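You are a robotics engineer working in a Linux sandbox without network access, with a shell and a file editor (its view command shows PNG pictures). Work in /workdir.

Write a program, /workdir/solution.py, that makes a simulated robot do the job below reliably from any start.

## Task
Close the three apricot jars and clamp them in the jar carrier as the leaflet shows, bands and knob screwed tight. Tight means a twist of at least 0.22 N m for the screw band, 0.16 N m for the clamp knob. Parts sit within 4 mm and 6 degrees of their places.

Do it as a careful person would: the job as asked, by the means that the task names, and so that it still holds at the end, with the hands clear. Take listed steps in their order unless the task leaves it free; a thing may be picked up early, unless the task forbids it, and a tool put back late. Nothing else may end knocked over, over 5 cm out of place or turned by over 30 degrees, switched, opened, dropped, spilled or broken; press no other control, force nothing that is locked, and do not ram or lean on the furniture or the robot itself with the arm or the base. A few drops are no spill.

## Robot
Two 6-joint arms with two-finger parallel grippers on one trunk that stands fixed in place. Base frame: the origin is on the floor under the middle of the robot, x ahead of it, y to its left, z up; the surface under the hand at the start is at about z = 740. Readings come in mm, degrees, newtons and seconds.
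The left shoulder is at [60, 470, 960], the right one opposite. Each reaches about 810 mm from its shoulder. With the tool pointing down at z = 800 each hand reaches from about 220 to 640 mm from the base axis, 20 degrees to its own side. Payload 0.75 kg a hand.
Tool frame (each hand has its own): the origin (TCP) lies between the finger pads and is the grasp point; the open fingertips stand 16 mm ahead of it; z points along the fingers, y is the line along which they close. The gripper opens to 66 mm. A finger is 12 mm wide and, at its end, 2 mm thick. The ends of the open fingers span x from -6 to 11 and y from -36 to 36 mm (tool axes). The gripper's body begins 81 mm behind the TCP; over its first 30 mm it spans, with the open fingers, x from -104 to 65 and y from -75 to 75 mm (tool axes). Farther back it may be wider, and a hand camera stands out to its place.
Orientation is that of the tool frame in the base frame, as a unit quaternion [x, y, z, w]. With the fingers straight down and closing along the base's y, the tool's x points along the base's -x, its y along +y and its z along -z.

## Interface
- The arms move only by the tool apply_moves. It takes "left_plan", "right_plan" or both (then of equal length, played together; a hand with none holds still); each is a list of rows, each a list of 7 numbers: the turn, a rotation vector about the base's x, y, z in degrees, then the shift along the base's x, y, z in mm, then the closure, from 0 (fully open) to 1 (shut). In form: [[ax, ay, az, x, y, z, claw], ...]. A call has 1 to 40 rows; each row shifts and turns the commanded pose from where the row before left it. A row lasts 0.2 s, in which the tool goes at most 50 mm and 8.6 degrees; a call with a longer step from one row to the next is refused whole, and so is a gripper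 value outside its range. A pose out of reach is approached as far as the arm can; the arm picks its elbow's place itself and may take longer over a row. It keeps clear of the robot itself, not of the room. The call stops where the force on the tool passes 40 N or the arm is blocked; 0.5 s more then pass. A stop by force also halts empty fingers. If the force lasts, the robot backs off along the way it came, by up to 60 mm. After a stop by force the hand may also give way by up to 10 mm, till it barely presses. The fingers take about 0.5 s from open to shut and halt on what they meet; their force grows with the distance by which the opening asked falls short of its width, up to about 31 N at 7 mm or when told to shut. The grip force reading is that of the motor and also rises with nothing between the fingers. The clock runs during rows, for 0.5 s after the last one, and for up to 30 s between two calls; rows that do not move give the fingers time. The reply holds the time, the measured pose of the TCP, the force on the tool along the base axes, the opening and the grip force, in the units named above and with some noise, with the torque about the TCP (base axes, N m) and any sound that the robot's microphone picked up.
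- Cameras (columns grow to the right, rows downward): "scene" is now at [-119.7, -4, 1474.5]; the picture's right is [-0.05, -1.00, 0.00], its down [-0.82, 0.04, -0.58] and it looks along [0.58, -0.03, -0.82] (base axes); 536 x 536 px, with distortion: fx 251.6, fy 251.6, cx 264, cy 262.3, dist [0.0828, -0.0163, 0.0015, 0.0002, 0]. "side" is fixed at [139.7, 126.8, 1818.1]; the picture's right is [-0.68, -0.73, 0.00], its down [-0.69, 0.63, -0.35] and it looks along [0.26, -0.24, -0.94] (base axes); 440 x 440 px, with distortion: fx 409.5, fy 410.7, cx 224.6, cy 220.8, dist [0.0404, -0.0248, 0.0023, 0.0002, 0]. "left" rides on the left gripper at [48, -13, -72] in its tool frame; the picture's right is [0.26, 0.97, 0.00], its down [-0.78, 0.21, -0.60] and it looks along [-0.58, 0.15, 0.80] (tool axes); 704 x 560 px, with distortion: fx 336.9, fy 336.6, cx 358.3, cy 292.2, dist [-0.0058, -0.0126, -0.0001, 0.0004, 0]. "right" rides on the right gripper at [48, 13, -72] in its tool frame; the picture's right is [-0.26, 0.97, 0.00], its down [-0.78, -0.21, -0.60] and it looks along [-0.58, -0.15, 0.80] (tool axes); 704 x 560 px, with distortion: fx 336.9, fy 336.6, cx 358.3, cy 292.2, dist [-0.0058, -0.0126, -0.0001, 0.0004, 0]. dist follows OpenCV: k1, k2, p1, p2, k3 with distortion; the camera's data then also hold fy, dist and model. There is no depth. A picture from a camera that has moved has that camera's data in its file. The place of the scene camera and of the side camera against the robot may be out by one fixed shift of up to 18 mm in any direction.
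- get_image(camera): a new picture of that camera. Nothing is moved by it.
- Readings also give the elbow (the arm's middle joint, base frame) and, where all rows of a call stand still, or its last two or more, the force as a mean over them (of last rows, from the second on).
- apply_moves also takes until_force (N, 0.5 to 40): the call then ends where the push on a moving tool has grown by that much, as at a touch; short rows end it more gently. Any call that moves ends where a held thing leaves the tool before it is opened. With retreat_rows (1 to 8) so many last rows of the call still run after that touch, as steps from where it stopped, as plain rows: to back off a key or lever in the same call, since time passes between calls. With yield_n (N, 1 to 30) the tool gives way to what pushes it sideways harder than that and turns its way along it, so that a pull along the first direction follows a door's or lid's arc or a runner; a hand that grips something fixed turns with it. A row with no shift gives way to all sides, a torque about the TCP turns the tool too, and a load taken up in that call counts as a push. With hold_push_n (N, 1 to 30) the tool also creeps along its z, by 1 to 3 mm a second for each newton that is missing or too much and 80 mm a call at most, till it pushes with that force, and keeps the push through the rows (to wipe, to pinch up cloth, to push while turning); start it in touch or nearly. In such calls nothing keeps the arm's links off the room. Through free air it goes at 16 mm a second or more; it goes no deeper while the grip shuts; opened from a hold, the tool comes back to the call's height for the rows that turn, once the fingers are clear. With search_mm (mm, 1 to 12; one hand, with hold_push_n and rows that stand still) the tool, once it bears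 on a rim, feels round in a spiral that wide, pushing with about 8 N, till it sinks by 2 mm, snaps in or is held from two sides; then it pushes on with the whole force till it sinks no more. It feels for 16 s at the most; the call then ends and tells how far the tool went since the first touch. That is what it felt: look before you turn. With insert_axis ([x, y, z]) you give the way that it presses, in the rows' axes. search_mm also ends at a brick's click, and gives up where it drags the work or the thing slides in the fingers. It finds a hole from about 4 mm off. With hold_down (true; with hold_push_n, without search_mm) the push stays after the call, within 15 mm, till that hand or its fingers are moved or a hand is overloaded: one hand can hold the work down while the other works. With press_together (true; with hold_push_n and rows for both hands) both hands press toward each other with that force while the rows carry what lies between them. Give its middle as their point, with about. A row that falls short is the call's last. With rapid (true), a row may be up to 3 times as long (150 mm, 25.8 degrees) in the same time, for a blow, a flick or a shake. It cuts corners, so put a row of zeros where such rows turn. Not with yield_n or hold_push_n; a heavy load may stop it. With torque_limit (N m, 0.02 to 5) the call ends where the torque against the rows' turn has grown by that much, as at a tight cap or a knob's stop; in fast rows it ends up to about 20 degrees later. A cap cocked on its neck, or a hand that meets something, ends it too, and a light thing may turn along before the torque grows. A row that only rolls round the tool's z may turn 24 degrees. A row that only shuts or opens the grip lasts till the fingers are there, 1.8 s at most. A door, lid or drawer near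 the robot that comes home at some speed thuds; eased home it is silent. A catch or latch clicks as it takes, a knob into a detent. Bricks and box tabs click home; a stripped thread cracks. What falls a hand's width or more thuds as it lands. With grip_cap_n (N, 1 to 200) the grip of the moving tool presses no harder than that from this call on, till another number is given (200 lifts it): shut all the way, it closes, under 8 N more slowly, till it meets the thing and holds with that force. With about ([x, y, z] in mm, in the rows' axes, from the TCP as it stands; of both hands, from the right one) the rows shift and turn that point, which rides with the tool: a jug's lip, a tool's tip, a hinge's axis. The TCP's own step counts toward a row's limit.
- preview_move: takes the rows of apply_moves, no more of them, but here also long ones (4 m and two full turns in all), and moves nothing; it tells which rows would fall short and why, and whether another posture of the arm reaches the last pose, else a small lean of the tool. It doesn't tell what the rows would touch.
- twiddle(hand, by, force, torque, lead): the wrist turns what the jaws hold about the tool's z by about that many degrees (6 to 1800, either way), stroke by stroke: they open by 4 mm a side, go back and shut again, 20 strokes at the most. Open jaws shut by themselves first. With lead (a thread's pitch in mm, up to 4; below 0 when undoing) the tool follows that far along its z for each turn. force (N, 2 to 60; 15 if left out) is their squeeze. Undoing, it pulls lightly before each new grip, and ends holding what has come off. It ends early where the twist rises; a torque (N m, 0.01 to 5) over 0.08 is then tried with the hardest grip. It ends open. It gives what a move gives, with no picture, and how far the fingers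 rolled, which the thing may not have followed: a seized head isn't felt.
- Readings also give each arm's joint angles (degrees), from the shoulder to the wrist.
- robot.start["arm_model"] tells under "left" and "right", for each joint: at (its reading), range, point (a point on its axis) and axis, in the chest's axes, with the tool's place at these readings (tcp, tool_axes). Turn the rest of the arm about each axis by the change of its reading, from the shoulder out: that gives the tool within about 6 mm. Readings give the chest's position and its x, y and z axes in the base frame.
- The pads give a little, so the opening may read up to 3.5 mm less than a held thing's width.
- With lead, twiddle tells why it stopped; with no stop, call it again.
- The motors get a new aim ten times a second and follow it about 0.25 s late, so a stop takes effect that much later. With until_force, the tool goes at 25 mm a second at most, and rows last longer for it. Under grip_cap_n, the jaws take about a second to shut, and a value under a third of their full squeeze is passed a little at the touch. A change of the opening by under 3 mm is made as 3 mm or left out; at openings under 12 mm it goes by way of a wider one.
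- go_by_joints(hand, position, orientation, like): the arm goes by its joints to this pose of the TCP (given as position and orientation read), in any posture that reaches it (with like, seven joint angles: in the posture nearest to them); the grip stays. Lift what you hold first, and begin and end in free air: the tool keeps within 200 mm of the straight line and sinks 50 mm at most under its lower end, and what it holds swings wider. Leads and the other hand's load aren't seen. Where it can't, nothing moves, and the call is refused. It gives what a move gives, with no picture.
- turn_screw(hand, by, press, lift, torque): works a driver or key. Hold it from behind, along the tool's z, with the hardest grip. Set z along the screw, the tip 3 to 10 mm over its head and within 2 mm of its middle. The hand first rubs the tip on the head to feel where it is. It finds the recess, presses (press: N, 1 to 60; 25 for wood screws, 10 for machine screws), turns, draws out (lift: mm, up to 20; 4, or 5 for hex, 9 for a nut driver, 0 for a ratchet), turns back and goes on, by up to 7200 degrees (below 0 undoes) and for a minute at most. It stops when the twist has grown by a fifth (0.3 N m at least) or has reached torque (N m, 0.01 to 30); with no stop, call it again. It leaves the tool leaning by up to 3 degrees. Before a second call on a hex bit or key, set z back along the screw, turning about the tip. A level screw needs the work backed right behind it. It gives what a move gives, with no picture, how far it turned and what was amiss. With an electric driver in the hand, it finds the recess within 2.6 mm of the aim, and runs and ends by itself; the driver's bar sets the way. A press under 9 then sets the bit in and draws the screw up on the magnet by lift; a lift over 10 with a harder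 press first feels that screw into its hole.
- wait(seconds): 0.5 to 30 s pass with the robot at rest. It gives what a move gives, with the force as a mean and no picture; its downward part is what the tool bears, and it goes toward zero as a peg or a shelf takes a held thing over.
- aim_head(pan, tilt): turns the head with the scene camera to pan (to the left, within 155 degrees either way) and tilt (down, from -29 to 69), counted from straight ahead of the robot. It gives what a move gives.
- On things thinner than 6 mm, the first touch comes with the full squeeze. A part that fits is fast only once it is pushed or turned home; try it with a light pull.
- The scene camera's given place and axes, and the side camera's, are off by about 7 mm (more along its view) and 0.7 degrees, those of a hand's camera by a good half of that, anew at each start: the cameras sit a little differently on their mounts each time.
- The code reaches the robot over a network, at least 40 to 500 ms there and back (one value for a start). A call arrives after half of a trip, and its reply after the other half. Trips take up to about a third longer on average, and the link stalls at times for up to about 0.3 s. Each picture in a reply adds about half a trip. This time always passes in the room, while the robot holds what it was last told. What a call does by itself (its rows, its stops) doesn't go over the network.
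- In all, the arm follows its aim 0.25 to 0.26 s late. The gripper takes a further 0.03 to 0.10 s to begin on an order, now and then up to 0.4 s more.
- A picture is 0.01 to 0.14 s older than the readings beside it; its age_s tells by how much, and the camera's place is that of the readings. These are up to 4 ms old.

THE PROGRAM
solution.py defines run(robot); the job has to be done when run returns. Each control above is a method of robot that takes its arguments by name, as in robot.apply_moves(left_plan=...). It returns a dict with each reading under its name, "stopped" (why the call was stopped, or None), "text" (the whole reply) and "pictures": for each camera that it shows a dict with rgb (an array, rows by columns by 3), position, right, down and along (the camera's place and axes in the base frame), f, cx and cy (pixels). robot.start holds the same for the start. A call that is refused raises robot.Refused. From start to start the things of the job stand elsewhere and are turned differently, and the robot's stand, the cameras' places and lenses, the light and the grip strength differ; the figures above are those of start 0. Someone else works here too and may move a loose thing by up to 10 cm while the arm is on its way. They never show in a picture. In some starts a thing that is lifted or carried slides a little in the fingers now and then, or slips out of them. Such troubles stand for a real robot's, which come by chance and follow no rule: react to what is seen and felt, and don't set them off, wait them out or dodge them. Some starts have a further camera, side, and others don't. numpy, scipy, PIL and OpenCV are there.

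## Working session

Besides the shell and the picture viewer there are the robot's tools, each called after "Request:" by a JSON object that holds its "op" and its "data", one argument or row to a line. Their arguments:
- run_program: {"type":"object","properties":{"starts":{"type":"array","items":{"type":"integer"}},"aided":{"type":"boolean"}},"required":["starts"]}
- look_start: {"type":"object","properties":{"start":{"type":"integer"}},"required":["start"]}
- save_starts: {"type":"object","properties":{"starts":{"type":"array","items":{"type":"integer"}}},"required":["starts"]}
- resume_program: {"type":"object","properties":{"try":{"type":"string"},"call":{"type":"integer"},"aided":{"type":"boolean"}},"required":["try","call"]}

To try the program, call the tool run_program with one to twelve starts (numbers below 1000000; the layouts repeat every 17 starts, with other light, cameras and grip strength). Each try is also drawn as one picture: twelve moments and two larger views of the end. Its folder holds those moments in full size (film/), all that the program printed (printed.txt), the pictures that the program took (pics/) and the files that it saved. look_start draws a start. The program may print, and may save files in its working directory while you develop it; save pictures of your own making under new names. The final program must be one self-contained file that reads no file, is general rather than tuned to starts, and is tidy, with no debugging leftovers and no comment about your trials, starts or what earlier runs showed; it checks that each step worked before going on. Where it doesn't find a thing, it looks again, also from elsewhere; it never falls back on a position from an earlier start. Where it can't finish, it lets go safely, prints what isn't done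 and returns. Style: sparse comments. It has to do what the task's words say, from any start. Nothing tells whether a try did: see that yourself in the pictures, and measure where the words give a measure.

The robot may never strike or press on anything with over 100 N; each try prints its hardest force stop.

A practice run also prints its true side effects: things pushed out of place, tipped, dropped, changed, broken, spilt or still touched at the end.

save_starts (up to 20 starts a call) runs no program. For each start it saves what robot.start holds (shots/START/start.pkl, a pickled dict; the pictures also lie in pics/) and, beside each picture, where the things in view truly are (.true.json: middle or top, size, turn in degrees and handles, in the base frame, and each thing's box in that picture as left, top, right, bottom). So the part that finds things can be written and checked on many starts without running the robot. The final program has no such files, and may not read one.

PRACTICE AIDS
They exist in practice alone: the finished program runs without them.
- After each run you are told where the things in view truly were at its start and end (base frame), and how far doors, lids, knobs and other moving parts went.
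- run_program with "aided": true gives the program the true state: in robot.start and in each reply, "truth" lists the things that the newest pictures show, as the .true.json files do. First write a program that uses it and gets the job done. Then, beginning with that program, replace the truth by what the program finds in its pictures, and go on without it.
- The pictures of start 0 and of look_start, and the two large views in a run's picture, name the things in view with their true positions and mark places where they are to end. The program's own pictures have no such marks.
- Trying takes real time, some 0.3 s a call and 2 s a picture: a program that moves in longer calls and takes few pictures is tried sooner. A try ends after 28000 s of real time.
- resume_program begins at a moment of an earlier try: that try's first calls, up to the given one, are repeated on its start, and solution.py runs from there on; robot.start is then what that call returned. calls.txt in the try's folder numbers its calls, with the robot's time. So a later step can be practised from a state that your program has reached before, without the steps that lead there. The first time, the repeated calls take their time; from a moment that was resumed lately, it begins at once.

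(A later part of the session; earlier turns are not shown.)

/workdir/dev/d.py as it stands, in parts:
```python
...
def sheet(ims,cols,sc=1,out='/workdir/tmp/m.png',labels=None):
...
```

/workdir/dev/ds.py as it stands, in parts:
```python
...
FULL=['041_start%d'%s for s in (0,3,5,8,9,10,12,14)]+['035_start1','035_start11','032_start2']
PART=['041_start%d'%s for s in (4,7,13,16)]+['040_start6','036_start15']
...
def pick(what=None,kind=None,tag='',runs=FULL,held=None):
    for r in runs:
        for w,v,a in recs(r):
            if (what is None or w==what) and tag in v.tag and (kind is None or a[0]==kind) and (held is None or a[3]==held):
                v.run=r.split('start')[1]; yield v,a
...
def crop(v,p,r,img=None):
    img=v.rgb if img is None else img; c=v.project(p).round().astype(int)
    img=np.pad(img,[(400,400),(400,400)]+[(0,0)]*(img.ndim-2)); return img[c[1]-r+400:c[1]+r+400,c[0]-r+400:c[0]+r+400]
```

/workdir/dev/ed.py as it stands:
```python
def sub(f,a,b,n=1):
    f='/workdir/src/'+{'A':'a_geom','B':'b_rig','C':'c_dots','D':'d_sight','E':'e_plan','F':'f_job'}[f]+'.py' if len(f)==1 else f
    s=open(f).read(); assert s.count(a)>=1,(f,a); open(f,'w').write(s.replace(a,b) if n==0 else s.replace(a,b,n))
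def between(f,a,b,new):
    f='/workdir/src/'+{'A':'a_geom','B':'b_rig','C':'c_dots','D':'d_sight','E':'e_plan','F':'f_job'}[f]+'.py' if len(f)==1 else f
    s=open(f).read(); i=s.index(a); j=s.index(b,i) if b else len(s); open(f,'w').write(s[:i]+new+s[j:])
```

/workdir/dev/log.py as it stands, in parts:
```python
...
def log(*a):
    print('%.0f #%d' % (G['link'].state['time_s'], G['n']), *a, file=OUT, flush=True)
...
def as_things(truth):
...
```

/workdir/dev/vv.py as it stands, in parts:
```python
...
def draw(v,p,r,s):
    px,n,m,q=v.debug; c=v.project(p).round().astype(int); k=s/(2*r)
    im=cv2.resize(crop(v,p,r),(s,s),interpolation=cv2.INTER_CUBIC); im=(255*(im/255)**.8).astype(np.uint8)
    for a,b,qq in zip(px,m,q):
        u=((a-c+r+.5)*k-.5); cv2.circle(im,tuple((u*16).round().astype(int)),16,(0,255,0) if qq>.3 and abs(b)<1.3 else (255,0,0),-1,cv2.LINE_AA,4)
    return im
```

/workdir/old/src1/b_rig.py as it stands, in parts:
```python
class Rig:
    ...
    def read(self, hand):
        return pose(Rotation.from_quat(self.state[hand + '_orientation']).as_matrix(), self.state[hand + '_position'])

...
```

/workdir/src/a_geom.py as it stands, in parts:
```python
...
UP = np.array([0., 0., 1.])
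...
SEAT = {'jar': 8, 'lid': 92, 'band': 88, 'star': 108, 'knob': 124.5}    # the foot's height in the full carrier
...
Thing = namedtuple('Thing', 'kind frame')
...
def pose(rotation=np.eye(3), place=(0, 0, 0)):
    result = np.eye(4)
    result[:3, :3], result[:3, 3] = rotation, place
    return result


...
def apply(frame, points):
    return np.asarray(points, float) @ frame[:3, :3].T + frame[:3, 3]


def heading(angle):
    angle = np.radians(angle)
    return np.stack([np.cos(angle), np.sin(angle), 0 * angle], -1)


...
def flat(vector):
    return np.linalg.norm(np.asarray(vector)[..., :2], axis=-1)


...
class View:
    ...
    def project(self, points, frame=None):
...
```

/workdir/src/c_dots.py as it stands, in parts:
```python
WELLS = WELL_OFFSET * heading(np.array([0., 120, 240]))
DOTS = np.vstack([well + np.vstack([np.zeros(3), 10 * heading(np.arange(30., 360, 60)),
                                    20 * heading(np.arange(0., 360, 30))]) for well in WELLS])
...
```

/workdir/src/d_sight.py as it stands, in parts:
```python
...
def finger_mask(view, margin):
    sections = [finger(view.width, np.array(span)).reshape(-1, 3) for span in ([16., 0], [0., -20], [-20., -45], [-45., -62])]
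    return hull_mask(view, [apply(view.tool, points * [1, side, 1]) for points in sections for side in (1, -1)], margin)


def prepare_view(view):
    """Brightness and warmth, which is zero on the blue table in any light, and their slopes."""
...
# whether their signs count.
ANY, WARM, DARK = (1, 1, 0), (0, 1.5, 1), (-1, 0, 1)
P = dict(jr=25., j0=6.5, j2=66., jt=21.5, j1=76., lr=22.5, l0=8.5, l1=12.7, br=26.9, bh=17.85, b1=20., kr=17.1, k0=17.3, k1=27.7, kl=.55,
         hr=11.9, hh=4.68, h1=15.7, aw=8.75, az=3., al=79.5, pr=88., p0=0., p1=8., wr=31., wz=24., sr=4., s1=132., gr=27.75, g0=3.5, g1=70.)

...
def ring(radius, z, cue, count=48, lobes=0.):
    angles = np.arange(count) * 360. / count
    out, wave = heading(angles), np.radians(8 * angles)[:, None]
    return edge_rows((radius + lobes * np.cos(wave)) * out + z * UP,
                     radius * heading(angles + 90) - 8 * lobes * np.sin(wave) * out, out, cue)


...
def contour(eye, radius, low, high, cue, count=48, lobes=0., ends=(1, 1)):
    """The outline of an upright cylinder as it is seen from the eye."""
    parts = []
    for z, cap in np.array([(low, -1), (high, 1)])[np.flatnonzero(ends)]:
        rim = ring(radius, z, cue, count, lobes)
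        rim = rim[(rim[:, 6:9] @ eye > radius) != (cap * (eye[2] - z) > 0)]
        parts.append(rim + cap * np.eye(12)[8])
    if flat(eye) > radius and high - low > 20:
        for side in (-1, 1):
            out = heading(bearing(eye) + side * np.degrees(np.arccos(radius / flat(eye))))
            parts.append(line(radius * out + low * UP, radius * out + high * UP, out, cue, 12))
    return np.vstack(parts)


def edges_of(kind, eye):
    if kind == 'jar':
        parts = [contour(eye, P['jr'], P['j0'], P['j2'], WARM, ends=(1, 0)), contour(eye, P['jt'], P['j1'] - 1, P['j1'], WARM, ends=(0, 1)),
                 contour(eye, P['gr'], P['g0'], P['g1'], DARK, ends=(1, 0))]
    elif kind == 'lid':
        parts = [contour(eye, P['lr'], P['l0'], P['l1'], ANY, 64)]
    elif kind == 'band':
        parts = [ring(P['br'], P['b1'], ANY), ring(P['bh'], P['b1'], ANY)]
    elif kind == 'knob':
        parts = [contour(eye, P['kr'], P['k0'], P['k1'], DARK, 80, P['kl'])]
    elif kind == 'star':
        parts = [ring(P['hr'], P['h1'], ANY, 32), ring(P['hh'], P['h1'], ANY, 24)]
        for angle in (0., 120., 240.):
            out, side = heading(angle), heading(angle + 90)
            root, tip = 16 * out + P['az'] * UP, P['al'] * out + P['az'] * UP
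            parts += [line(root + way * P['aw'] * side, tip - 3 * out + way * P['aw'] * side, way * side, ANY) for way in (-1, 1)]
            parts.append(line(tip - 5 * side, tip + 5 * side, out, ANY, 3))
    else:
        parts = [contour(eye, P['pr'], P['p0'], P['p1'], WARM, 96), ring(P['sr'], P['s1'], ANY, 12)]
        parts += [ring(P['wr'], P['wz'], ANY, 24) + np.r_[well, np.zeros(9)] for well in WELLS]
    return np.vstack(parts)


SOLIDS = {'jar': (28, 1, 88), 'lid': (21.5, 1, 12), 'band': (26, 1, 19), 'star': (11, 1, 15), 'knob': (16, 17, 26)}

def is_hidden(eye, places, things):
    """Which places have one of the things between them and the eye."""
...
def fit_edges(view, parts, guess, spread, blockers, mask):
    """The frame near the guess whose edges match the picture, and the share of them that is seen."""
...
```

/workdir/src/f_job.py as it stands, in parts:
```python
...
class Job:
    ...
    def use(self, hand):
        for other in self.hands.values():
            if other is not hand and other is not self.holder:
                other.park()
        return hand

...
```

```bash
cd /workdir; for f in log stub d ds vv tune ev tr ed; do echo "### $f"; cat dev/$f.py; done
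```

```text
### log


import pickle, traceback, sys, time
np.set_printoptions(precision=1, suppress=True, linewidth=200)
OUT = open('out.txt', 'w'); SH = open('shots.pkl', 'wb'); G = {'n': 0, 'c': 0}
def log(*a):
    print('%.0f #%d' % (G['link'].state['time_s'], G['n']), *a, file=OUT, flush=True)
def mark(job, name):
    log(name, 'call', G['c'])
    pickle.dump(dict(name=name, things=[tuple(t) for t in job.things], carrier=job.carrier, fitted=job.fitted, start=G['start'],
        hands={s: (h.arm.error, h.claw, h.command, h.sag, h.parked) for s, h in job.hands.items()}), open('state_%d.pkl' % G['c'], 'wb'))
_call = Link.call
def _counted(self, name, **a):
    if self.state['time_s'] > globals().get('CAP', 2500) and 'RESUME' not in globals(): raise RuntimeError('time cap')
    G['c'] += 1; r = _call(self, name, **a)
    f = max(np.linalg.norm(r[s + '_contact_force']) for s in HANDS)
    if f > 30 or r['stopped'] and 'torque' not in r['stopped']: log('force', round(f), '/'.join(f.name for f in traceback.extract_stack()[-6:-2]), (r['stopped'] or '')[:90])
    return r
Link.call = _counted
_settle = Hand.settle
def _logged(self, goal, *a):
    c = G['c']; _settle(self, goal, *a)
    if G['c'] - c >= 12: log('unsettled', self.side[0], traceback.extract_stack()[-2].name, self.miss(goal), 'sag', self.sag)
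Hand.settle = _logged
def as_things(truth):
    out = []
    for t in truth or []:
        k = t['name'].split()[-1]
        if k not in SHAPES: continue
        p = np.array(t['centre'], float) - UP * SHAPES[k].height / 2; y = t['yaw'] + 90
        if k == 'star': p = p - 16.1 * heading(y)
        out.append(Thing(k, upright(p, y)))
    return out
_li = Link.__init__
def _init(self, robot):
    _li(self, robot); G['link'] = self
    if 'RESUME' in globals(): self.state = RESUME['start']
    G['start'] = {k: v for k, v in self.state.items() if k != 'pictures'}
    G['start']['pictures'] = {c: {k: v for k, v in p.items() if k != 'rgb'} for c, p in self.state['pictures'].items()}
_ji = Job.__init__; _steps = Job.steps
def _jinit(self, robot):
    _ji(self, robot); G['job'] = self
    if 'RESUME' in globals():
        self.link.state = robot.start; r = RESUME; G['c'] = r['call']
        self.things = [Thing(*t) for t in r['things']]; self.carrier = r['carrier']; self.fitted = r['fitted']
        for s, h in self.hands.items(): h.arm.error, h.claw, h.command, h.sag, h.parked = r['hands'][s]
def _rest(self):
    S = list(_steps(self))
    return S[[s[0] for s in S].index(RESUME['name']):][:RESUME.get('count', 99)] if 'RESUME' in globals() else S[:globals().get('STEPS', 99)]
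Job.__init__ = _jinit; Job.steps = _rest
Link.__init__ = _init
def _look(self, camera):
    r = self.robot.get_image(camera=camera); v = View(r['pictures'][camera]); v.truth = r.get('truth'); G['n'] += 1; G['c'] += 1; v.n = G['n']
    v.tag = '/'.join(f.name for f in traceback.extract_stack()[-5:-2] if f.name not in ('run', '_run', '<module>'))
    return v
Link.look = _look
def record(view, what, *args):
    d = {k: x for k, x in view.__dict__.items() if k in ('read', 'pose', 'tool', 'lens', 'dist', 'side', 'width', 'angles', 'truth', 'n', 'tag')}
    if not hasattr(view, 'saved'): d['png'] = cv2.imencode('.jpg', view.rgb[..., ::-1], [cv2.IMWRITE_JPEG_QUALITY, 97, cv2.IMWRITE_JPEG_SAMPLING_FACTOR, cv2.IMWRITE_JPEG_SAMPLING_FACTOR_444])[1]; view.saved = True
    pickle.dump((what, d, [[tuple(t) for t in a] if isinstance(a, list) else tuple(a) if isinstance(a, Thing) else a for a in args]), SH); SH.flush()
_cal = calibrate
def calibrate(arms, s):
    r = _cal(arms, s); log('cal', [len(g) for g in s], r[:2, 3], round(yaw_of(r), 1)); G['err'] = [a.error for a in arms.values()]; return r
_run = run
def run(robot):
    try: _run(robot)
    except Exception: log('CAP' if 'time cap' in traceback.format_exc() else traceback.format_exc()[-900:])
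    log('end', 'cpu %.0f' % time.process_time())
### stub
def _near(view, kind, guess, r):
    c = [t.frame for t in as_things(view.truth) if t.kind == kind and np.linalg.norm((t.frame - guess)[:3, 3]) < r]
    if not c: return None
    f = c[0]
    y = yaw_of(guess) + (wrap(yaw_of(f) - yaw_of(guess), 120) if kind in ('star', 'carrier') else 0)
    return upright(f[:3, 3], y)
def spot(view, hidden):
    record(view, 'spot', hidden)
    return [t for t in as_things(view.truth) if t.kind != 'carrier' and t.frame[2, 3] < TABLE + 4]
def find_carrier(views):
    return [t.frame for v in views for t in as_things(v.truth) if t.kind == 'carrier'][-1]
def measure(view, kind, guess, spread, held=False):
    record(view, 'measure', kind, guess, spread, held); return _near(view, kind, guess, 15)
def measure_carrier(view, guess, fitted, load=None):
    record(view, 'carrier', guess, fitted, load); return _near(view, 'carrier', guess, 15)
### d
import pickle,json,glob,sys,time
for f in ('a_geom','b_rig','c_dots','d_sight','e_plan'): exec(open(f'/workdir/src/{f}.py').read())
np.set_printoptions(precision=1, suppress=True, linewidth=200)
def V(d): v=View.__new__(View); v.__dict__.update(d); return v
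def layout(n):
    T={}
    for f in glob.glob(f'/workdir/shots/{n}/pics/*.true.json'):
        j=json.load(open(f)); j=j if isinstance(j,list) else j['things']
        for t in j: T[(t['name'],tuple(t['centre']))]=t
    return list(T.values())
def as_things(truth):
    out=[]
    for t in truth:
        k=t['name'].split()[-1]
        if k not in SHAPES: continue
        p=np.array(t['centre'],float)-UP*SHAPES[k].height/2; y=t['yaw']+90
        if k=='star': p=p-16.1*heading(y)
        out.append(Thing(k,upright(p,y)))
    return out
def sheet(ims,cols,sc=1,out='/workdir/tmp/m.png',labels=None):
    ims=[cv2.resize(np.ascontiguousarray(i),None,fx=sc,fy=sc,interpolation=cv2.INTER_AREA if sc<1 else cv2.INTER_LINEAR) for i in ims]
    H=max(i.shape[0] for i in ims);W=max(i.shape[1] for i in ims); o=np.zeros(((len(ims)+cols-1)//cols*H,cols*W,3),np.uint8)
    for k,i in enumerate(ims):
        if i.ndim==2: i=np.dstack([i]*3)
        i=np.ascontiguousarray(np.clip(i,0,255).astype(np.uint8))
        if labels: cv2.putText(i,str(labels[k]),(3,13),0,.45,(255,255,0),1)
        o[k//cols*H:k//cols*H+i.shape[0],k%cols*W:k%cols*W+i.shape[1]]=i
    cv2.imwrite(out,o[...,::-1])
def load(run):
    f=open(glob.glob(f'/workdir/runs/{run:03d}_*/shots.pkl')[0] if isinstance(run,int) else run,'rb'); out=[]; pics={}
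    while True:
        try: what,d,args=pickle.load(f)
        except Exception: break
        if 'png' in d: pics[d['n']]=d.pop('png')
        v=Lazy.__new__(Lazy); v.__dict__.update(d); v.png=pics[d['n']]; out.append((what,v,args))
    return out
class Lazy(View):
    def __getattr__(self,k):
        if k!='rgb': raise AttributeError(k)
        self.rgb=cv2.imdecode(self.png,1)[...,::-1].copy(); return self.rgb
def brief(truth,kinds=None,near=None,r=1e9):
    return '; '.join('%s %d,%d y%d t%d z%d'%(t['name'].split()[-1],*t['centre'][:2],t['yaw'],t['tilt'],t['foot_top_z'][0]) for t in truth or [] if (kinds is None or t['name'].split()[-1] in kinds) and (near is None or flat(np.array(t['centre'][:2])-near[:2])<r))
### ds
exec(open('/workdir/dev/d.py').read())
FULL=['041_start%d'%s for s in (0,3,5,8,9,10,12,14)]+['035_start1','035_start11','032_start2']
PART=['041_start%d'%s for s in (4,7,13,16)]+['040_start6','036_start15']
_C={}
def recs(r):
    if r not in _C: _C[r]=load(f'/workdir/runs/{r}/shots.pkl')
    return _C[r]
def pick(what=None,kind=None,tag='',runs=FULL,held=None):
    for r in runs:
        for w,v,a in recs(r):
            if (what is None or w==what) and tag in v.tag and (kind is None or a[0]==kind) and (held is None or a[3]==held):
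                v.run=r.split('start')[1]; yield v,a
def first(it,k=0):
    d={}
    for v,a in it: d.setdefault(v.run,[]).append((v,a))
    return [x[min(k,len(x)-1)] for x in d.values()]
def crop(v,p,r,img=None):
    img=v.rgb if img is None else img; c=v.project(p).round().astype(int)
    img=np.pad(img,[(400,400),(400,400)]+[(0,0)]*(img.ndim-2)); return img[c[1]-r+400:c[1]+r+400,c[0]-r+400:c[0]+r+400]
### vv
exec(open('/workdir/dev/ds.py').read())
def draw(v,p,r,s):
    px,n,m,q=v.debug; c=v.project(p).round().astype(int); k=s/(2*r)
    im=cv2.resize(crop(v,p,r),(s,s),interpolation=cv2.INTER_CUBIC); im=(255*(im/255)**.8).astype(np.uint8)
    for a,b,qq in zip(px,m,q):
        u=((a-c+r+.5)*k-.5); cv2.circle(im,tuple((u*16).round().astype(int)),16,(0,255,0) if qq>.3 and abs(b)<1.3 else (255,0,0),-1,cv2.LINE_AA,4)
    return im
### tune
exec(open('/workdir/dev/vv.py').read())
from scipy.optimize import minimize
kind=sys.argv[1]; keys=sys.argv[2].split(',')
S=[]
for tag,held,k in (('shift/pick/grab',False,0),('fit/pick/grab',False,0),('fit/pick',True,0),('offer',True,1)):
    if kind=='knob' and tag=='offer': continue
    for v,a in first(pick('measure',kind,tag,FULL[:8],held),k):
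        sp=list(a[2]); sp[3]=12 if kind=='knob' else sp[3]
        if not held: sp[1]=.5
        m=finger_mask(v,1); f,s=fit_edges(v,[(kind,np.eye(4))],a[1],sp,[],m)
        if s<.2 or gap(f,a[1])>12: continue
        g=f.copy()
        if not held: g[2,3]=TABLE
        else: g=pose(a[1][:3,:3] if kind not in('knob','star') else f[:3,:3],f[:3,3])
        S.append((v,g,(1.5,.4,0,1) if not held else (1.5,2,1.5,1),m))
def cost(x):
    P.update(zip(keys,x)); c=[]
    for v,g,sp,m in S:
        fit_edges(v,[(kind,np.eye(4))],g,sp,[],m); _,_,mm,q=v.debug; c.append(np.mean(q*np.exp(-.5*(mm/.9)**2)))
    return -np.mean(c)
x0=np.array([P[k] for k in keys]); print(len(S),cost(x0))
st=np.array([.2 if k=='kl' else .6 if k[1] in 'rhtw' else 2 for k in keys])
r=minimize(cost,x0,method='Nelder-Mead',options=dict(maxfev=int(sys.argv[3]),initial_simplex=np.vstack([x0,x0+np.diag(st)])))
print(kind,r.fun,dict(zip(keys,r.x.round(2).tolist())))
### ev
exec(open('/workdir/dev/vv.py').read())
def q(x): x=np.array(x); return '%s ±%s'%(np.median(x,0).round(1),(1.5*np.median(np.abs(x-np.median(x,0)),0)).round(1))
for kind in sys.argv[1:]:
    T=[];H=[];D=[];Sup={'table':[],'pick':[],'offer':[]};Y=[]
    for r in FULL[:8]:
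        last=None
        for v,a in pick('measure',kind,'',[r]):
            if 'inspect' in v.tag: continue
            sp=list(a[2]); sp[3]=12 if kind=='knob' and (not a[3] or last is None) else sp[3]
            g=a[1] if not(a[3] and last is not None) else v.tool@last
            f,s=fit_edges(v,[(kind,np.eye(4))],g,sp,[],finger_mask(v,1))
            if not a[3]:
                last=None; Sup['table'].append(s); T.append(f[2,3]-TABLE); continue
            G=np.linalg.inv(v.tool)@f; Sup['offer' if 'offer' in v.tag else 'pick'].append(s)
            if last is None: H.append([f[2,3]-a[1][2,3],G[1,3],*difference(f,a[1])[3:5]@v.tool[:2,:2]])
            else: D.append(difference(G,last)[:5])
            last=G
    print(kind,'table z',q(T),'| held dz,y,tilt',q(H),'| repeat',q(D),'max',np.sort(np.abs(D),0)[-3].round(1))
    print('   support',{k:np.quantile(x,[0,.05,.5]).round(2).tolist() for k,x in Sup.items()})
### tr
exec(open('/workdir/dev/d.py').read())
def trace(run,s,a,b,kinds=None,spots=False):
    R=load(f'/workdir/runs/{run:03d}_start{s}/shots.pkl'); seen=set(); out=[]
    for what,v,args in R:
        if a<=v.n<=b and v.n not in seen and (spots or 'survey' not in v.tag):
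            seen.add(v.n); out.append(v)
            print(v.n,what,v.tag,v.side[0],v.tool[:3,3].round(),'y%d l%d w%.1f'%(bearing(-v.tool[:3,0]),180-tilt_of(v.tool),v.width),'|',brief(v.truth,kinds))
    return out
### ed
def sub(f,a,b,n=1):
    f='/workdir/src/'+{'A':'a_geom','B':'b_rig','C':'c_dots','D':'d_sight','E':'e_plan','F':'f_job'}[f]+'.py' if len(f)==1 else f
    s=open(f).read(); assert s.count(a)>=1,(f,a); open(f,'w').write(s.replace(a,b) if n==0 else s.replace(a,b,n))
def between(f,a,b,new):
    f='/workdir/src/'+{'A':'a_geom','B':'b_rig','C':'c_dots','D':'d_sight','E':'e_plan','F':'f_job'}[f]+'.py' if len(f)==1 else f
    s=open(f).read(); i=s.index(a); j=s.index(b,i) if b else len(s); open(f,'w').write(s[:i]+new+s[j:])
```

```bash
cd /workdir; cat > tmp/a.py <<'E'
exec(open('/workdir/dev/ds.py').read())
ims=[];L=[]
for r in FULL[:3]:
    S=[v for v,a in pick('spot',None,'take_stock',[r])][:12]
    for k in (0,2,4,7): ims.append(S[k].rgb); L.append(r[4:]+' %d'%k)
sheet(ims,4,.55,labels=L)
print([len([1 for v,a in pick('spot',None,'',[r])]) for r in FULL])
print(set(v.tag for v,a in pick('spot')))
E
python tmp/a.py
```

```text
[68, 35, 56, 33, 37, 50, 70, 35, 118, 72, 104]
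{'take_stock/survey', 'fetch/shift/pick', 'shift/pick/grab', 'clear/shift/put_aside', 'prepare/take_stock/survey', 'let_go/put_aside', 'station_carrier/carry_carrier/grab', 'station_carrier/turn_carrier/grab', 'fit/pick', 'fit/pick/grab', 'clear/shift/pick', 'prepare/station_carrier/pick', 'fetch/shift/put_aside', 'fit/station_carrier/pick'}
```

View /workdir/tmp/m.png

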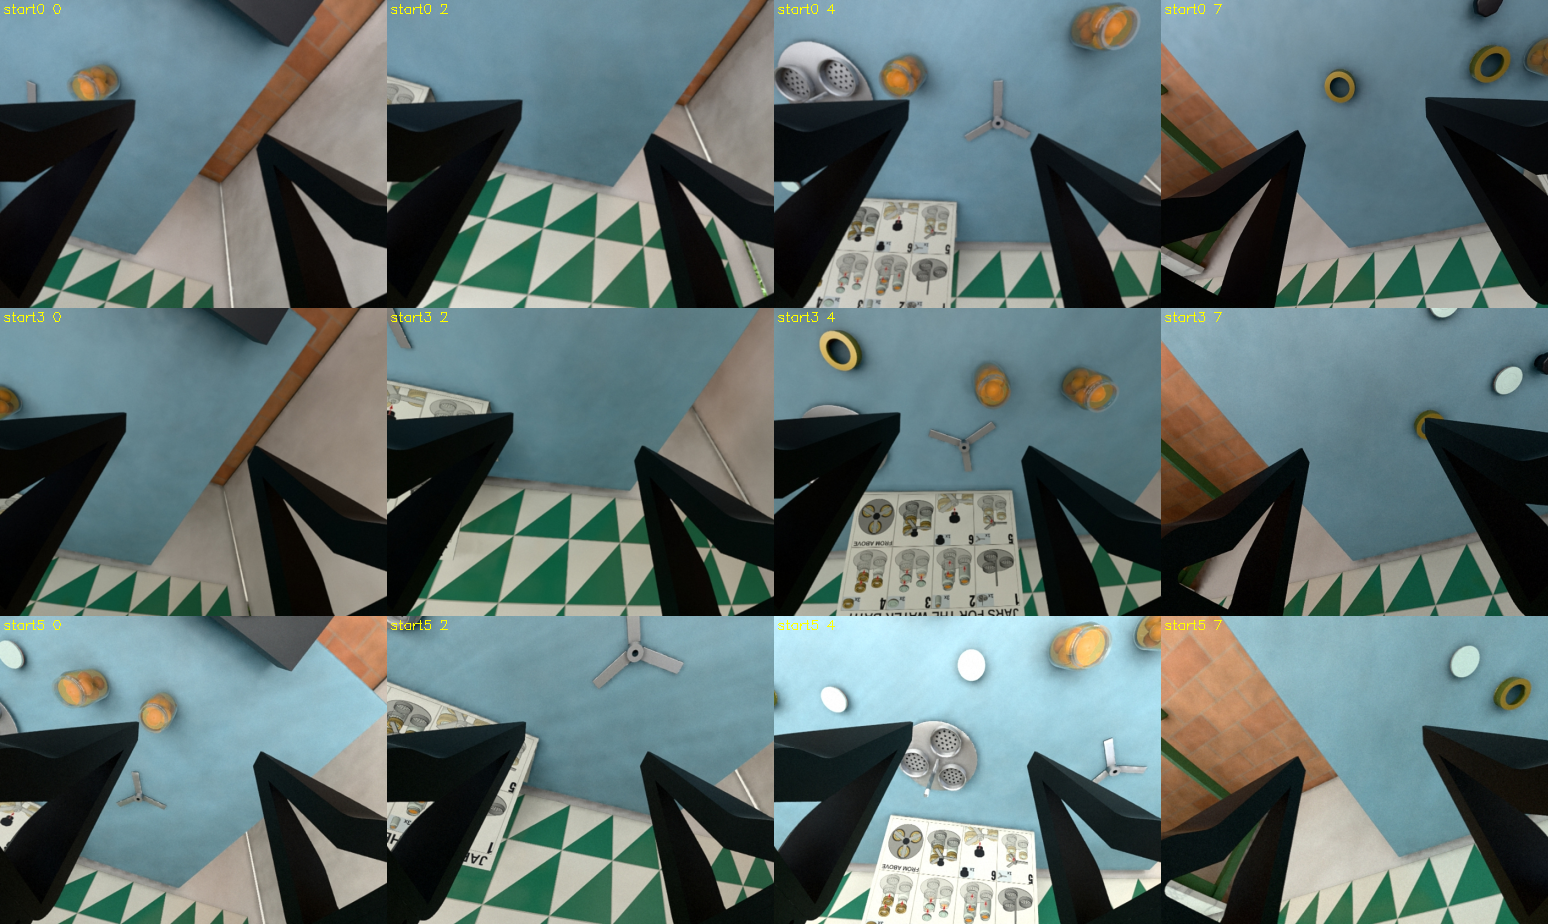

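```bash
cd /workdir; cat > tmp/a.py <<'E'
exec(open('/workdir/dev/ds.py').read())
import matplotlib; matplotlib.use('Agg'); import matplotlib.pyplot as plt
E
python tmp/a.py; cat > tmp/a.py <<'E'
exec(open('/workdir/dev/ds.py').read())
# rectified mosaic of table to see the edges
r=FULL[2]
S=[v for v,a in pick('spot',None,'take_stock',[r])][:12]
X,Y=np.meshgrid(np.arange(1000,-50,-2.),np.arange(850,-850,-2.),indexing='ij'); Pn=np.dstack([X,Y,X*0+740])
acc=np.zeros(X.shape+(3,));w=np.zeros(X.shape)
for v in S:
    px=v.project(Pn).astype(np.float32); ok=cv2.remap((~finger_mask(v,3)).astype(np.float32),px,None,cv2.INTER_LINEAR)
    d=ok/np.linalg.norm(Pn-v.pose[:3,3],axis=2)**8*1e20
    acc+=cv2.remap(v.rgb.astype(np.float32),px,None,cv2.INTER_LINEAR)*d[...,None]; w+=d
im=acc/(w[...,None]+1e-12)
for x in (100,200,800,900): im[(1000-x)//2,::4]=255,0,0
for y in (-700,700): im[::4,(850-y)//2]=255,0,0
sheet([im],1,1.2)
E
python tmp/a.py
```

```text
Traceback (most recent call last):
  File "/workdir/tmp/a.py", line 2, in <module>
    import matplotlib; matplotlib.use('Agg'); import matplotlib.pyplot as plt
    ^^^^^^^^^^^^^^^^^
ModuleNotFoundError: No module named 'matplotlib'
```

View /workdir/tmp/m.png

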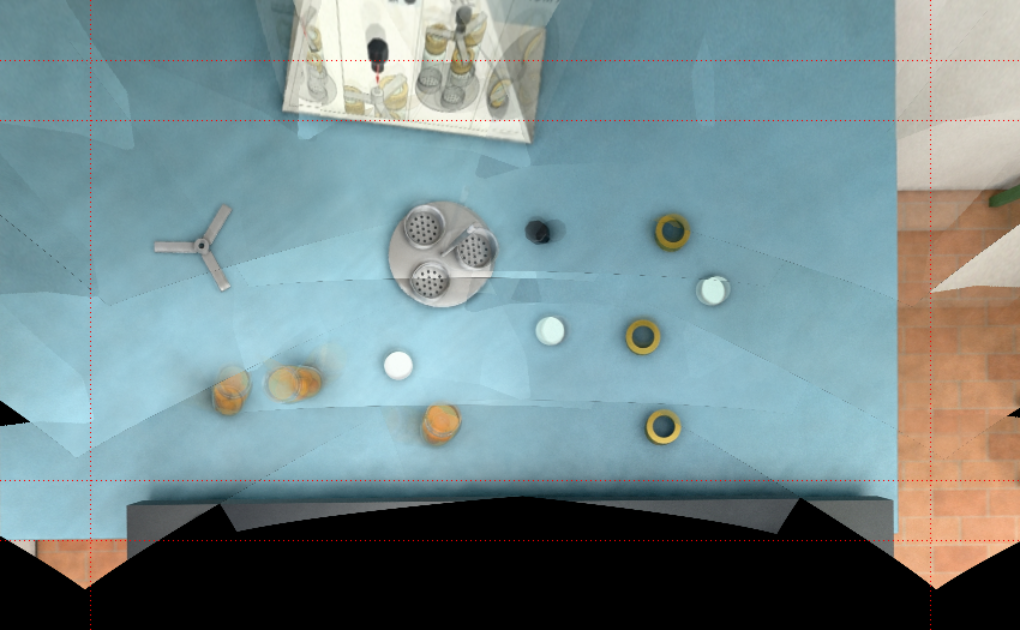

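```bash
cd /workdir; cat > tmp/a.py <<'E'
exec(open('/workdir/dev/ds.py').read())
def table_colour(v):
    rgb=cv2.resize(v.smooth,None,fx=.125,fy=.125,interpolation=cv2.INTER_AREA)+4
    r,g,b=np.moveaxis(np.log(rgb),-1,0)
    blue=(rgb[...,1]>45)&(b-r>.1)&(b-g>-.03)
    if blue.sum()<30: return None
    w=(blue&(np.abs(b-r-np.median((b-r)[blue]))<.1)&~finger_mask(v,3)[4::8,4::8]).astype(np.float32)
    lay=np.dstack([rgb*w[...,None],w]); s=cv2.GaussianBlur(lay,(0,0),5)+.01*lay.mean((0,1))
    return cv2.resize(s[...,:3]/s[...,3:],v.rgb.shape[1::-1])
def pts(kind):
    if kind=='jar': return np.vstack([ring(12,z,ANY,8)[:,:3] for z in (20,45,66)])
    if kind=='lid': return ring(14,12.7,ANY,16)[:,:3]
    if kind=='band': return ring(22.4,20,ANY,24)[:,:3]
    if kind=='knob': return ring(10,27.7,ANY,16)[:,:3]
    if kind=='star': return np.vstack([heading(np.array([0.,120,240]))*d+3*UP for d in (25,35,45,55,65,72)])
out={}
for r in FULL+PART:
    S=[v for v,a in pick('spot',None,'',[r])]; S=S[:12:2]+S[12::6]
    for v in S:
        prepare_view(v); bg=table_colour(v)
        if bg is None: continue
        f=np.log((v.smooth+4)/bg); F=np.dstack([f.mean(2),f[...,0]-f[...,2],f[...,1]-(f[...,0]+f[...,2])/2]); m=finger_mask(v,3)
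        for t in as_things(v.truth):
            if t.kind=='carrier' or t.frame[2,3]>745: continue
            px=v.project(apply(t.frame,pts(t.kind))).round().astype(int)
            if (px<12).any() or (px>[690,548]).any() or m[px[:,1],px[:,0]].any(): continue
            fr,s=fit_edges(v,[(t.kind,np.eye(4))],t.frame,(4,1,0,12 if t.kind=='knob' else 1),[],m)
            px=v.project(apply(fr,pts(t.kind))).round().astype(int).clip(0,[703,559])
            out.setdefault(t.kind,[]).append((s,F[px[:,1],px[:,0]],r,v.n,np.median(bg,(0,1)),np.median(v.smooth[px[:,1],px[:,0]],0)))
        for k in ('rgb','smooth','slopes'): v.__dict__.pop(k)
np.set_printoptions(precision=2)
for k,L in out.items():
    M=np.array([np.median(x[1],0) for x in L]); print(k,len(L),'support',np.quantile([x[0] for x in L],[0,.02,.1,.5]))
    print(np.quantile(M,[0,.02,.1,.5,.9,.98,1],0).T)
pickle.dump(out,open('tmp/col.pkl','wb'))
E
time python tmp/a.py
```

```text
jar 94 support [0.26 0.35 0.54 0.71]
[[-0.63 -0.58 -0.49 -0.3  -0.15  0.05  0.12]
 [ 0.83  0.97  1.11  1.48  1.78  2.16  2.21]
 [-0.07 -0.03  0.    0.11  0.24  0.35  0.37]]
star 28 support [0.66 0.81 0.94 0.98]
[[-0.25 -0.2  -0.15 -0.07  0.07  0.13  0.17]
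 [ 0.29  0.29  0.31  0.37  0.41  0.43  0.43]
 [-0.11 -0.1  -0.09 -0.07 -0.06 -0.05 -0.05]]
lid 109 support [0.61 0.72 0.86 1.  ]
[[ 0.18  0.24  0.35  0.47  0.53  0.55  0.56]
 [ 0.21  0.22  0.23  0.26  0.29  0.31  0.32]
 [-0.09 -0.08 -0.03 -0.02 -0.01 -0.   -0.  ]]
band 101 support [0.77 0.9  0.99 1.  ]
[[-0.91 -0.75 -0.61 -0.41 -0.    0.23  0.24]
 [ 0.66  0.82  1.09  1.56  1.88  1.91  2.05]
 [ 0.02  0.07  0.16  0.33  0.45  0.51  0.6 ]]
knob 40 support [0.59 0.61 0.71 0.82]
[[-1.62 -1.61 -1.54 -1.37 -1.03 -0.76 -0.42]
 [ 0.04  0.17  0.29  0.37  0.7   0.72  0.74]
 [-0.18 -0.17 -0.14 -0.08 -0.03  0.02  0.05]]
real	0m16.448s
user	0m15.833s
sys	0m0.686s
```

```bash
cd /workdir; cat > tmp/a.py <<'E'
exec(open('/workdir/dev/vv.py').read())
ims=[];L=[]
def parts(fitted): return [('carrier',np.eye(4))]+[(k,pose(place=(np.zeros(3) if w is None else WELLS[w])+UP*SEAT[k])) for k,w in fitted]
for r in FULL[1:4]:
    S=list(pick('carrier',None,'',[r]))
    print([(v.tag.split('/')[-2][:3]+v.tag.split('/')[-1][:3],len(a[1])) for v,a in S] if r==FULL[1] else '')
    for k in (0,len(S)//5,len(S)//2):
        v,a=S[k]; f,s=fit_edges(v,parts([]),a[0],(3,1,0,2),[Thing(k,a[0]@l) for k,l in parts(a[1])[1:]],finger_mask(v,2)); ims.append(draw(v,a[0][:3,3],200,500)); L.append('%s %s %.2f'%(r[9:],v.tag,s))
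sheet(ims,3,1,labels=L)
E
time python tmp/a.py
```

```text
[('cargra', 0), ('stains', 0), ('turgra', 0), ('stains', 0), ('fitins', 0), ('putoff', 0), ('fitins', 1), ('fitins', 1), ('putoff', 1), ('fitins', 2), ('fitins', 2), ('putoff', 2), ('fitins', 3), ('fitins', 3), ('putoff', 3), ('fitins', 4), ('fitins', 4), ('putoff', 4), ('fitins', 5), ('fitins', 5), ('putoff', 5), ('fitins', 6), ('fitins', 6), ('putoff', 6), ('fitins', 7), ('fitins', 7), ('putoff', 7), ('fitins', 8), ('fitins', 8), ('putoff', 8), ('fitins', 9), ('tigins', 9), ('tigins', 9), ('tigins', 9), ('tigins', 9), ('tigins', 9), ('tigins', 9), ('tigins', 9), ('tigins', 9), ('tigins', 9), ('fitins', 9), ('putoff', 9), ('fitins', 10), ('fitins', 10), ('putoff', 10), ('fitins', 11), ('tigins', 11), ('tigins', 11), ('tigins', 11)]


real	0m0.979s
user	0m1.076s
sys	0m0.108s
```

View /workdir/tmp/m.png

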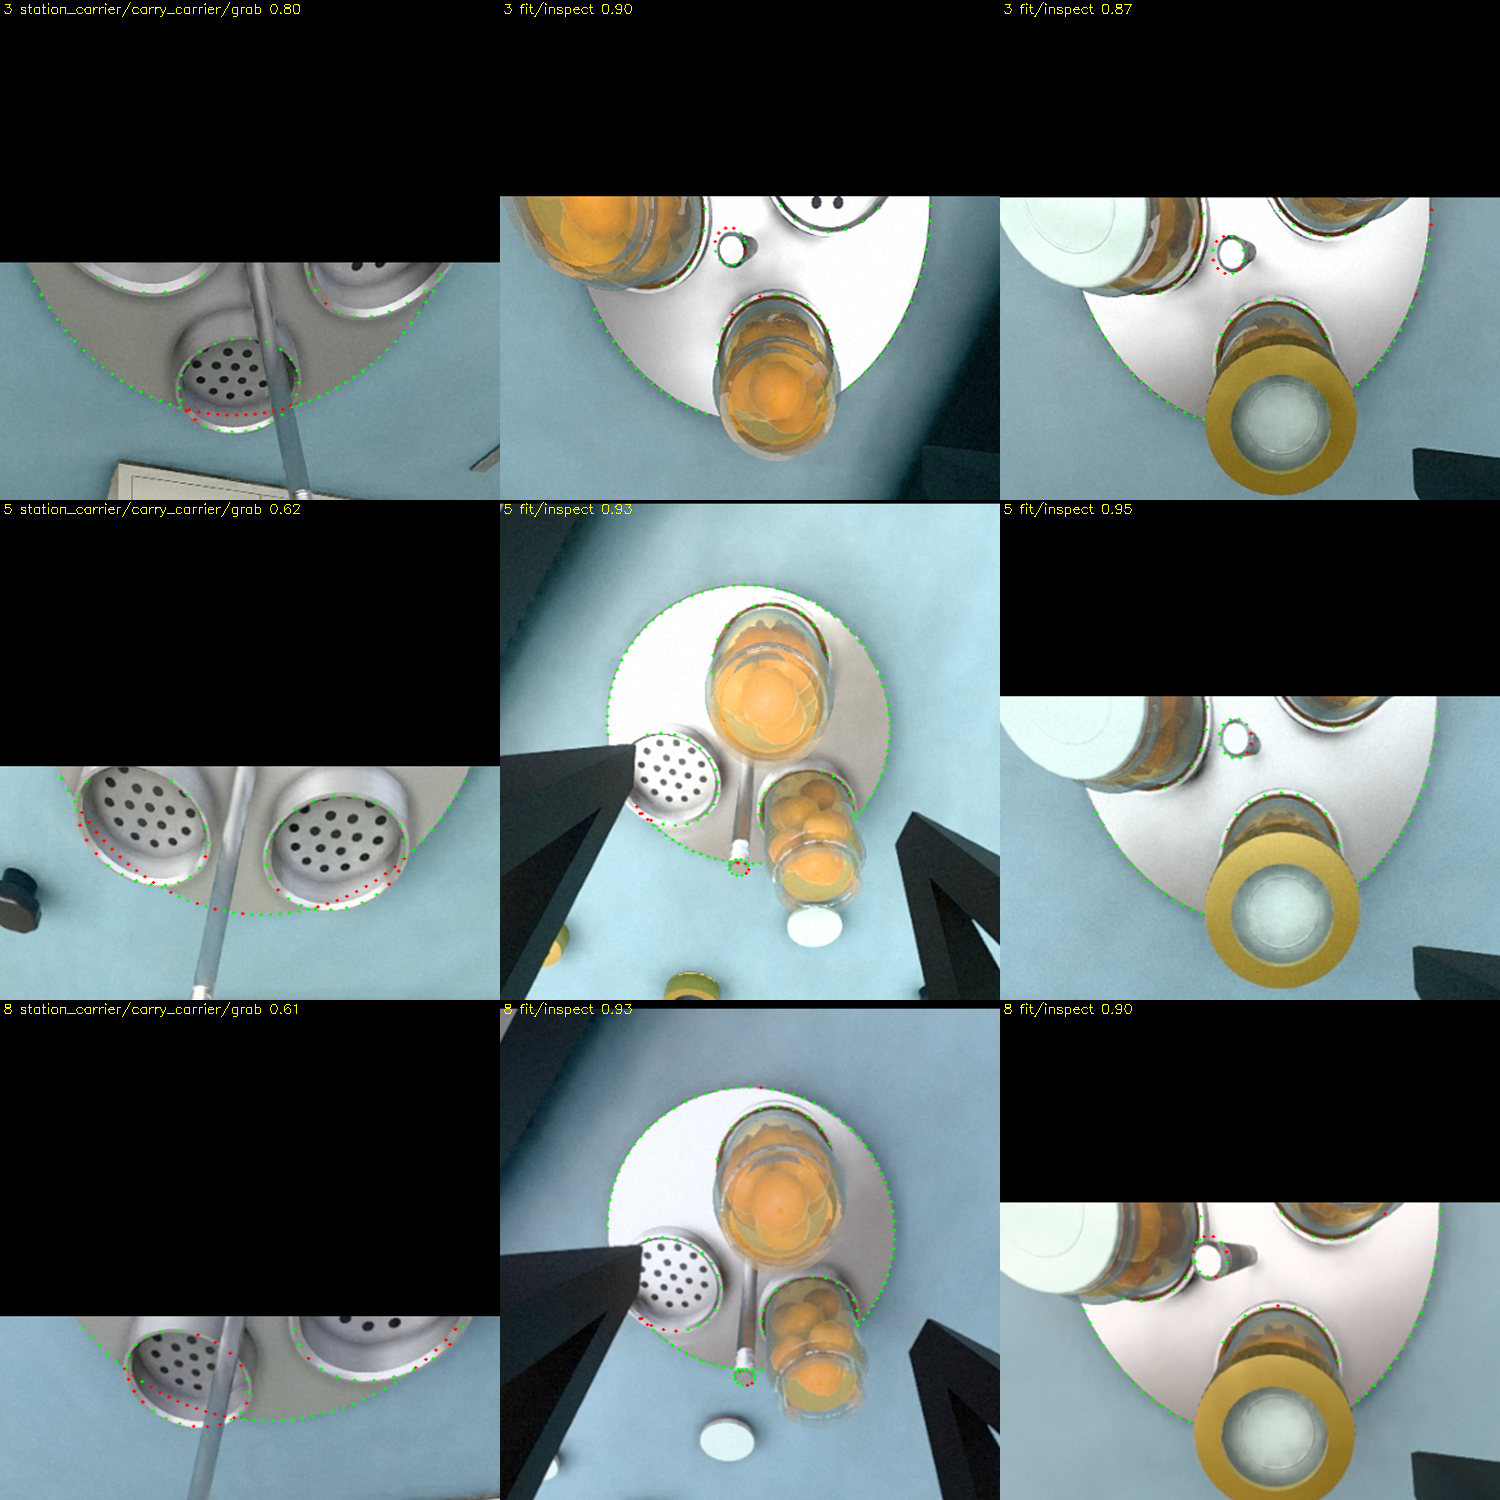

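```bash
cd /workdir; cat > tmp/a.py <<'E'
exec(open('/workdir/dev/vv.py').read())
ims=[];L=[]
for r in FULL[1:3]:
    S=list(pick('carrier',None,'',[r]))
    for k,p in ((4,WELLS[0]+15*UP),(4,UP*120),(7,WELLS[1]+15*UP),(7,UP*110)):
        v,a=S[k]; ims.append(crop(v,apply(a[0],p),70)); L.append('%s %s'%(r[9:],v.tag))
sheet(ims,4,2.6,labels=L)
E
time python tmp/a.py
```

```text
real	0m0.487s
user	0m0.611s
sys	0m0.072s
```

View /workdir/tmp/m.png

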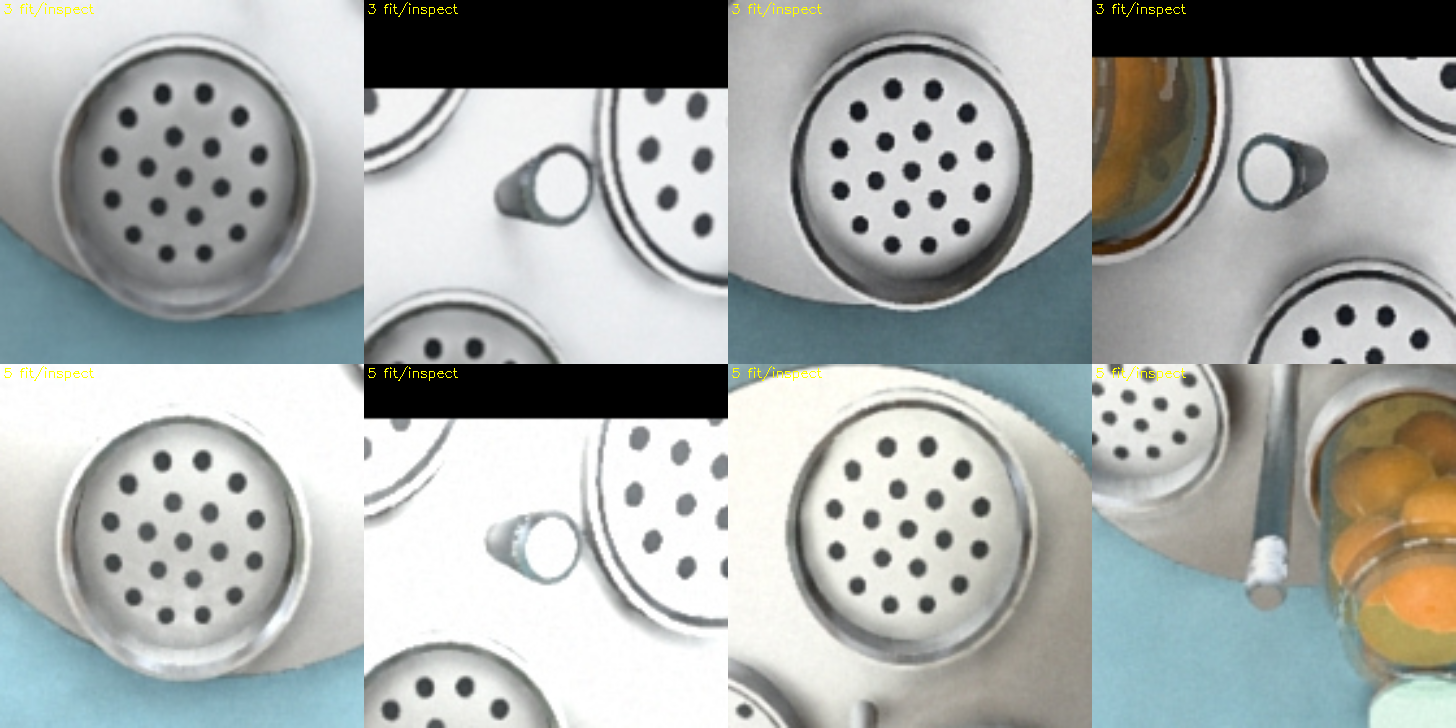

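```bash
cd /workdir; cat > tmp/e.py <<'E'
exec(open('dev/ed.py').read())
sub('D',"ANY, WARM, DARK = (1, 1, 0), (0, 1.5, 1), (-1, 0, 1)","ANY, WARM, DARK, BRIGHT = (1, 1, 0), (0, 1.5, 1), (-1, 0, 1), (1, 0, 1)")
sub('D',"pr=88., p0=0., p1=8., wr=31., wz=24., sr=4., s1=132.,","pr=88., p0=0., p1=4., wr=30., ww=32., wz=24., sr=3.2, st=4., s1=132., dr=2.,")
between('D',"        parts = [contour(eye, P['pr']","    return np.vstack(parts)\n\n\nSOLIDS",'''        plate = contour(eye, P['pr'], P['p0'], P['p1'], WARM, 120)
        parts = [plate[~is_hidden(eye, plate[:, :3], [Thing('well', pose(place=well)) for well in WELLS])],
                 ring(P['sr'], P['s1'], ANY, 12), contour(eye, P['st'], 20, 128, ANY, ends=(0, 0))]
        rim = np.vstack([ring(P['wr'], P['wz'], DARK, 24), ring(P['ww'], P['wz'], BRIGHT, 24)])
        parts += [rim + np.r_[well, np.zeros(9)] for well in WELLS]
        at_rim = DOTS + (eye - DOTS) * 16 / (eye[2] - 8)
        parts += [ring(P['dr'], 8, DARK, 4) + np.r_[dot, np.zeros(9)] for dot in DOTS[flat(at_rim - WELLS.repeat(19, 0)) < 27]]
''')
sub('D',"'knob': (16, 17, 26)}","'knob': (16, 17, 26), 'well': (33, 5, 24)}")
sub('D',"    parts = []\n    for z, cap","    parts = [np.zeros((0, 12))]\n    for z, cap")
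E
python tmp/e.py; cat > tmp/a.py <<'E'
exec(open('/workdir/dev/vv.py').read())
from scipy.optimize import minimize
def parts(fitted): return [(k,pose(place=(np.zeros(3) if w is None else WELLS[w])+UP*SEAT[k])) for k,w in fitted]
S=[]
for r in FULL[:8]:
    A=[(v,a) for v,a in pick('carrier',None,'inspect',[r])]
    for k in (0,2,4,6,9):
        v,a=A[k]; m=finger_mask(v,2); B=[Thing(k,a[0]@l) for k,l in parts(a[1])]
        f,s=fit_edges(v,[('carrier',np.eye(4))],a[0],(3,1,0,2),B,m); S.append((v,f,[Thing(k,f@l) for k,l in parts(a[1])],m))
keys='pr,p0,p1,wr,ww,wz,sr,st,s1,dr'.split(',')
def cost(x):
    P.update(zip(keys,x)); c=[]
    for v,g,B,m in S:
        fit_edges(v,[('carrier',np.eye(4))],g,(.6,.5,0,.4),B,m); _,_,mm,q=v.debug; c.append(np.mean(q*np.exp(-.5*(mm/.8)**2)))
    return -np.mean(c)
x0=np.array([P[k] for k in keys]); t=time.time(); print(len(S),cost(x0),time.time()-t)
st=np.array([.5,1,1.5,.4,.4,1,.3,.3,1,.25])
r=minimize(cost,x0,method='Nelder-Mead',options=dict(maxfev=130,initial_simplex=np.vstack([x0,x0+np.diag(st)])))
print(r.fun,dict(zip(keys,r.x.round(2).tolist())))
E
time python tmp/a.py
```

```text
40 -0.5725879780694312 1.5472526550292969
-0.6909942024588974 {'pr': 87.68, 'p0': -1.47, 'p1': 5.52, 'wr': 30.8, 'ww': 32.6, 'wz': 22.82, 'sr': 3.4, 'st': 3.9, 's1': 131.05, 'dr': 2.17}
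real	3m16.179s
user	3m15.328s
sys	0m0.576s
```

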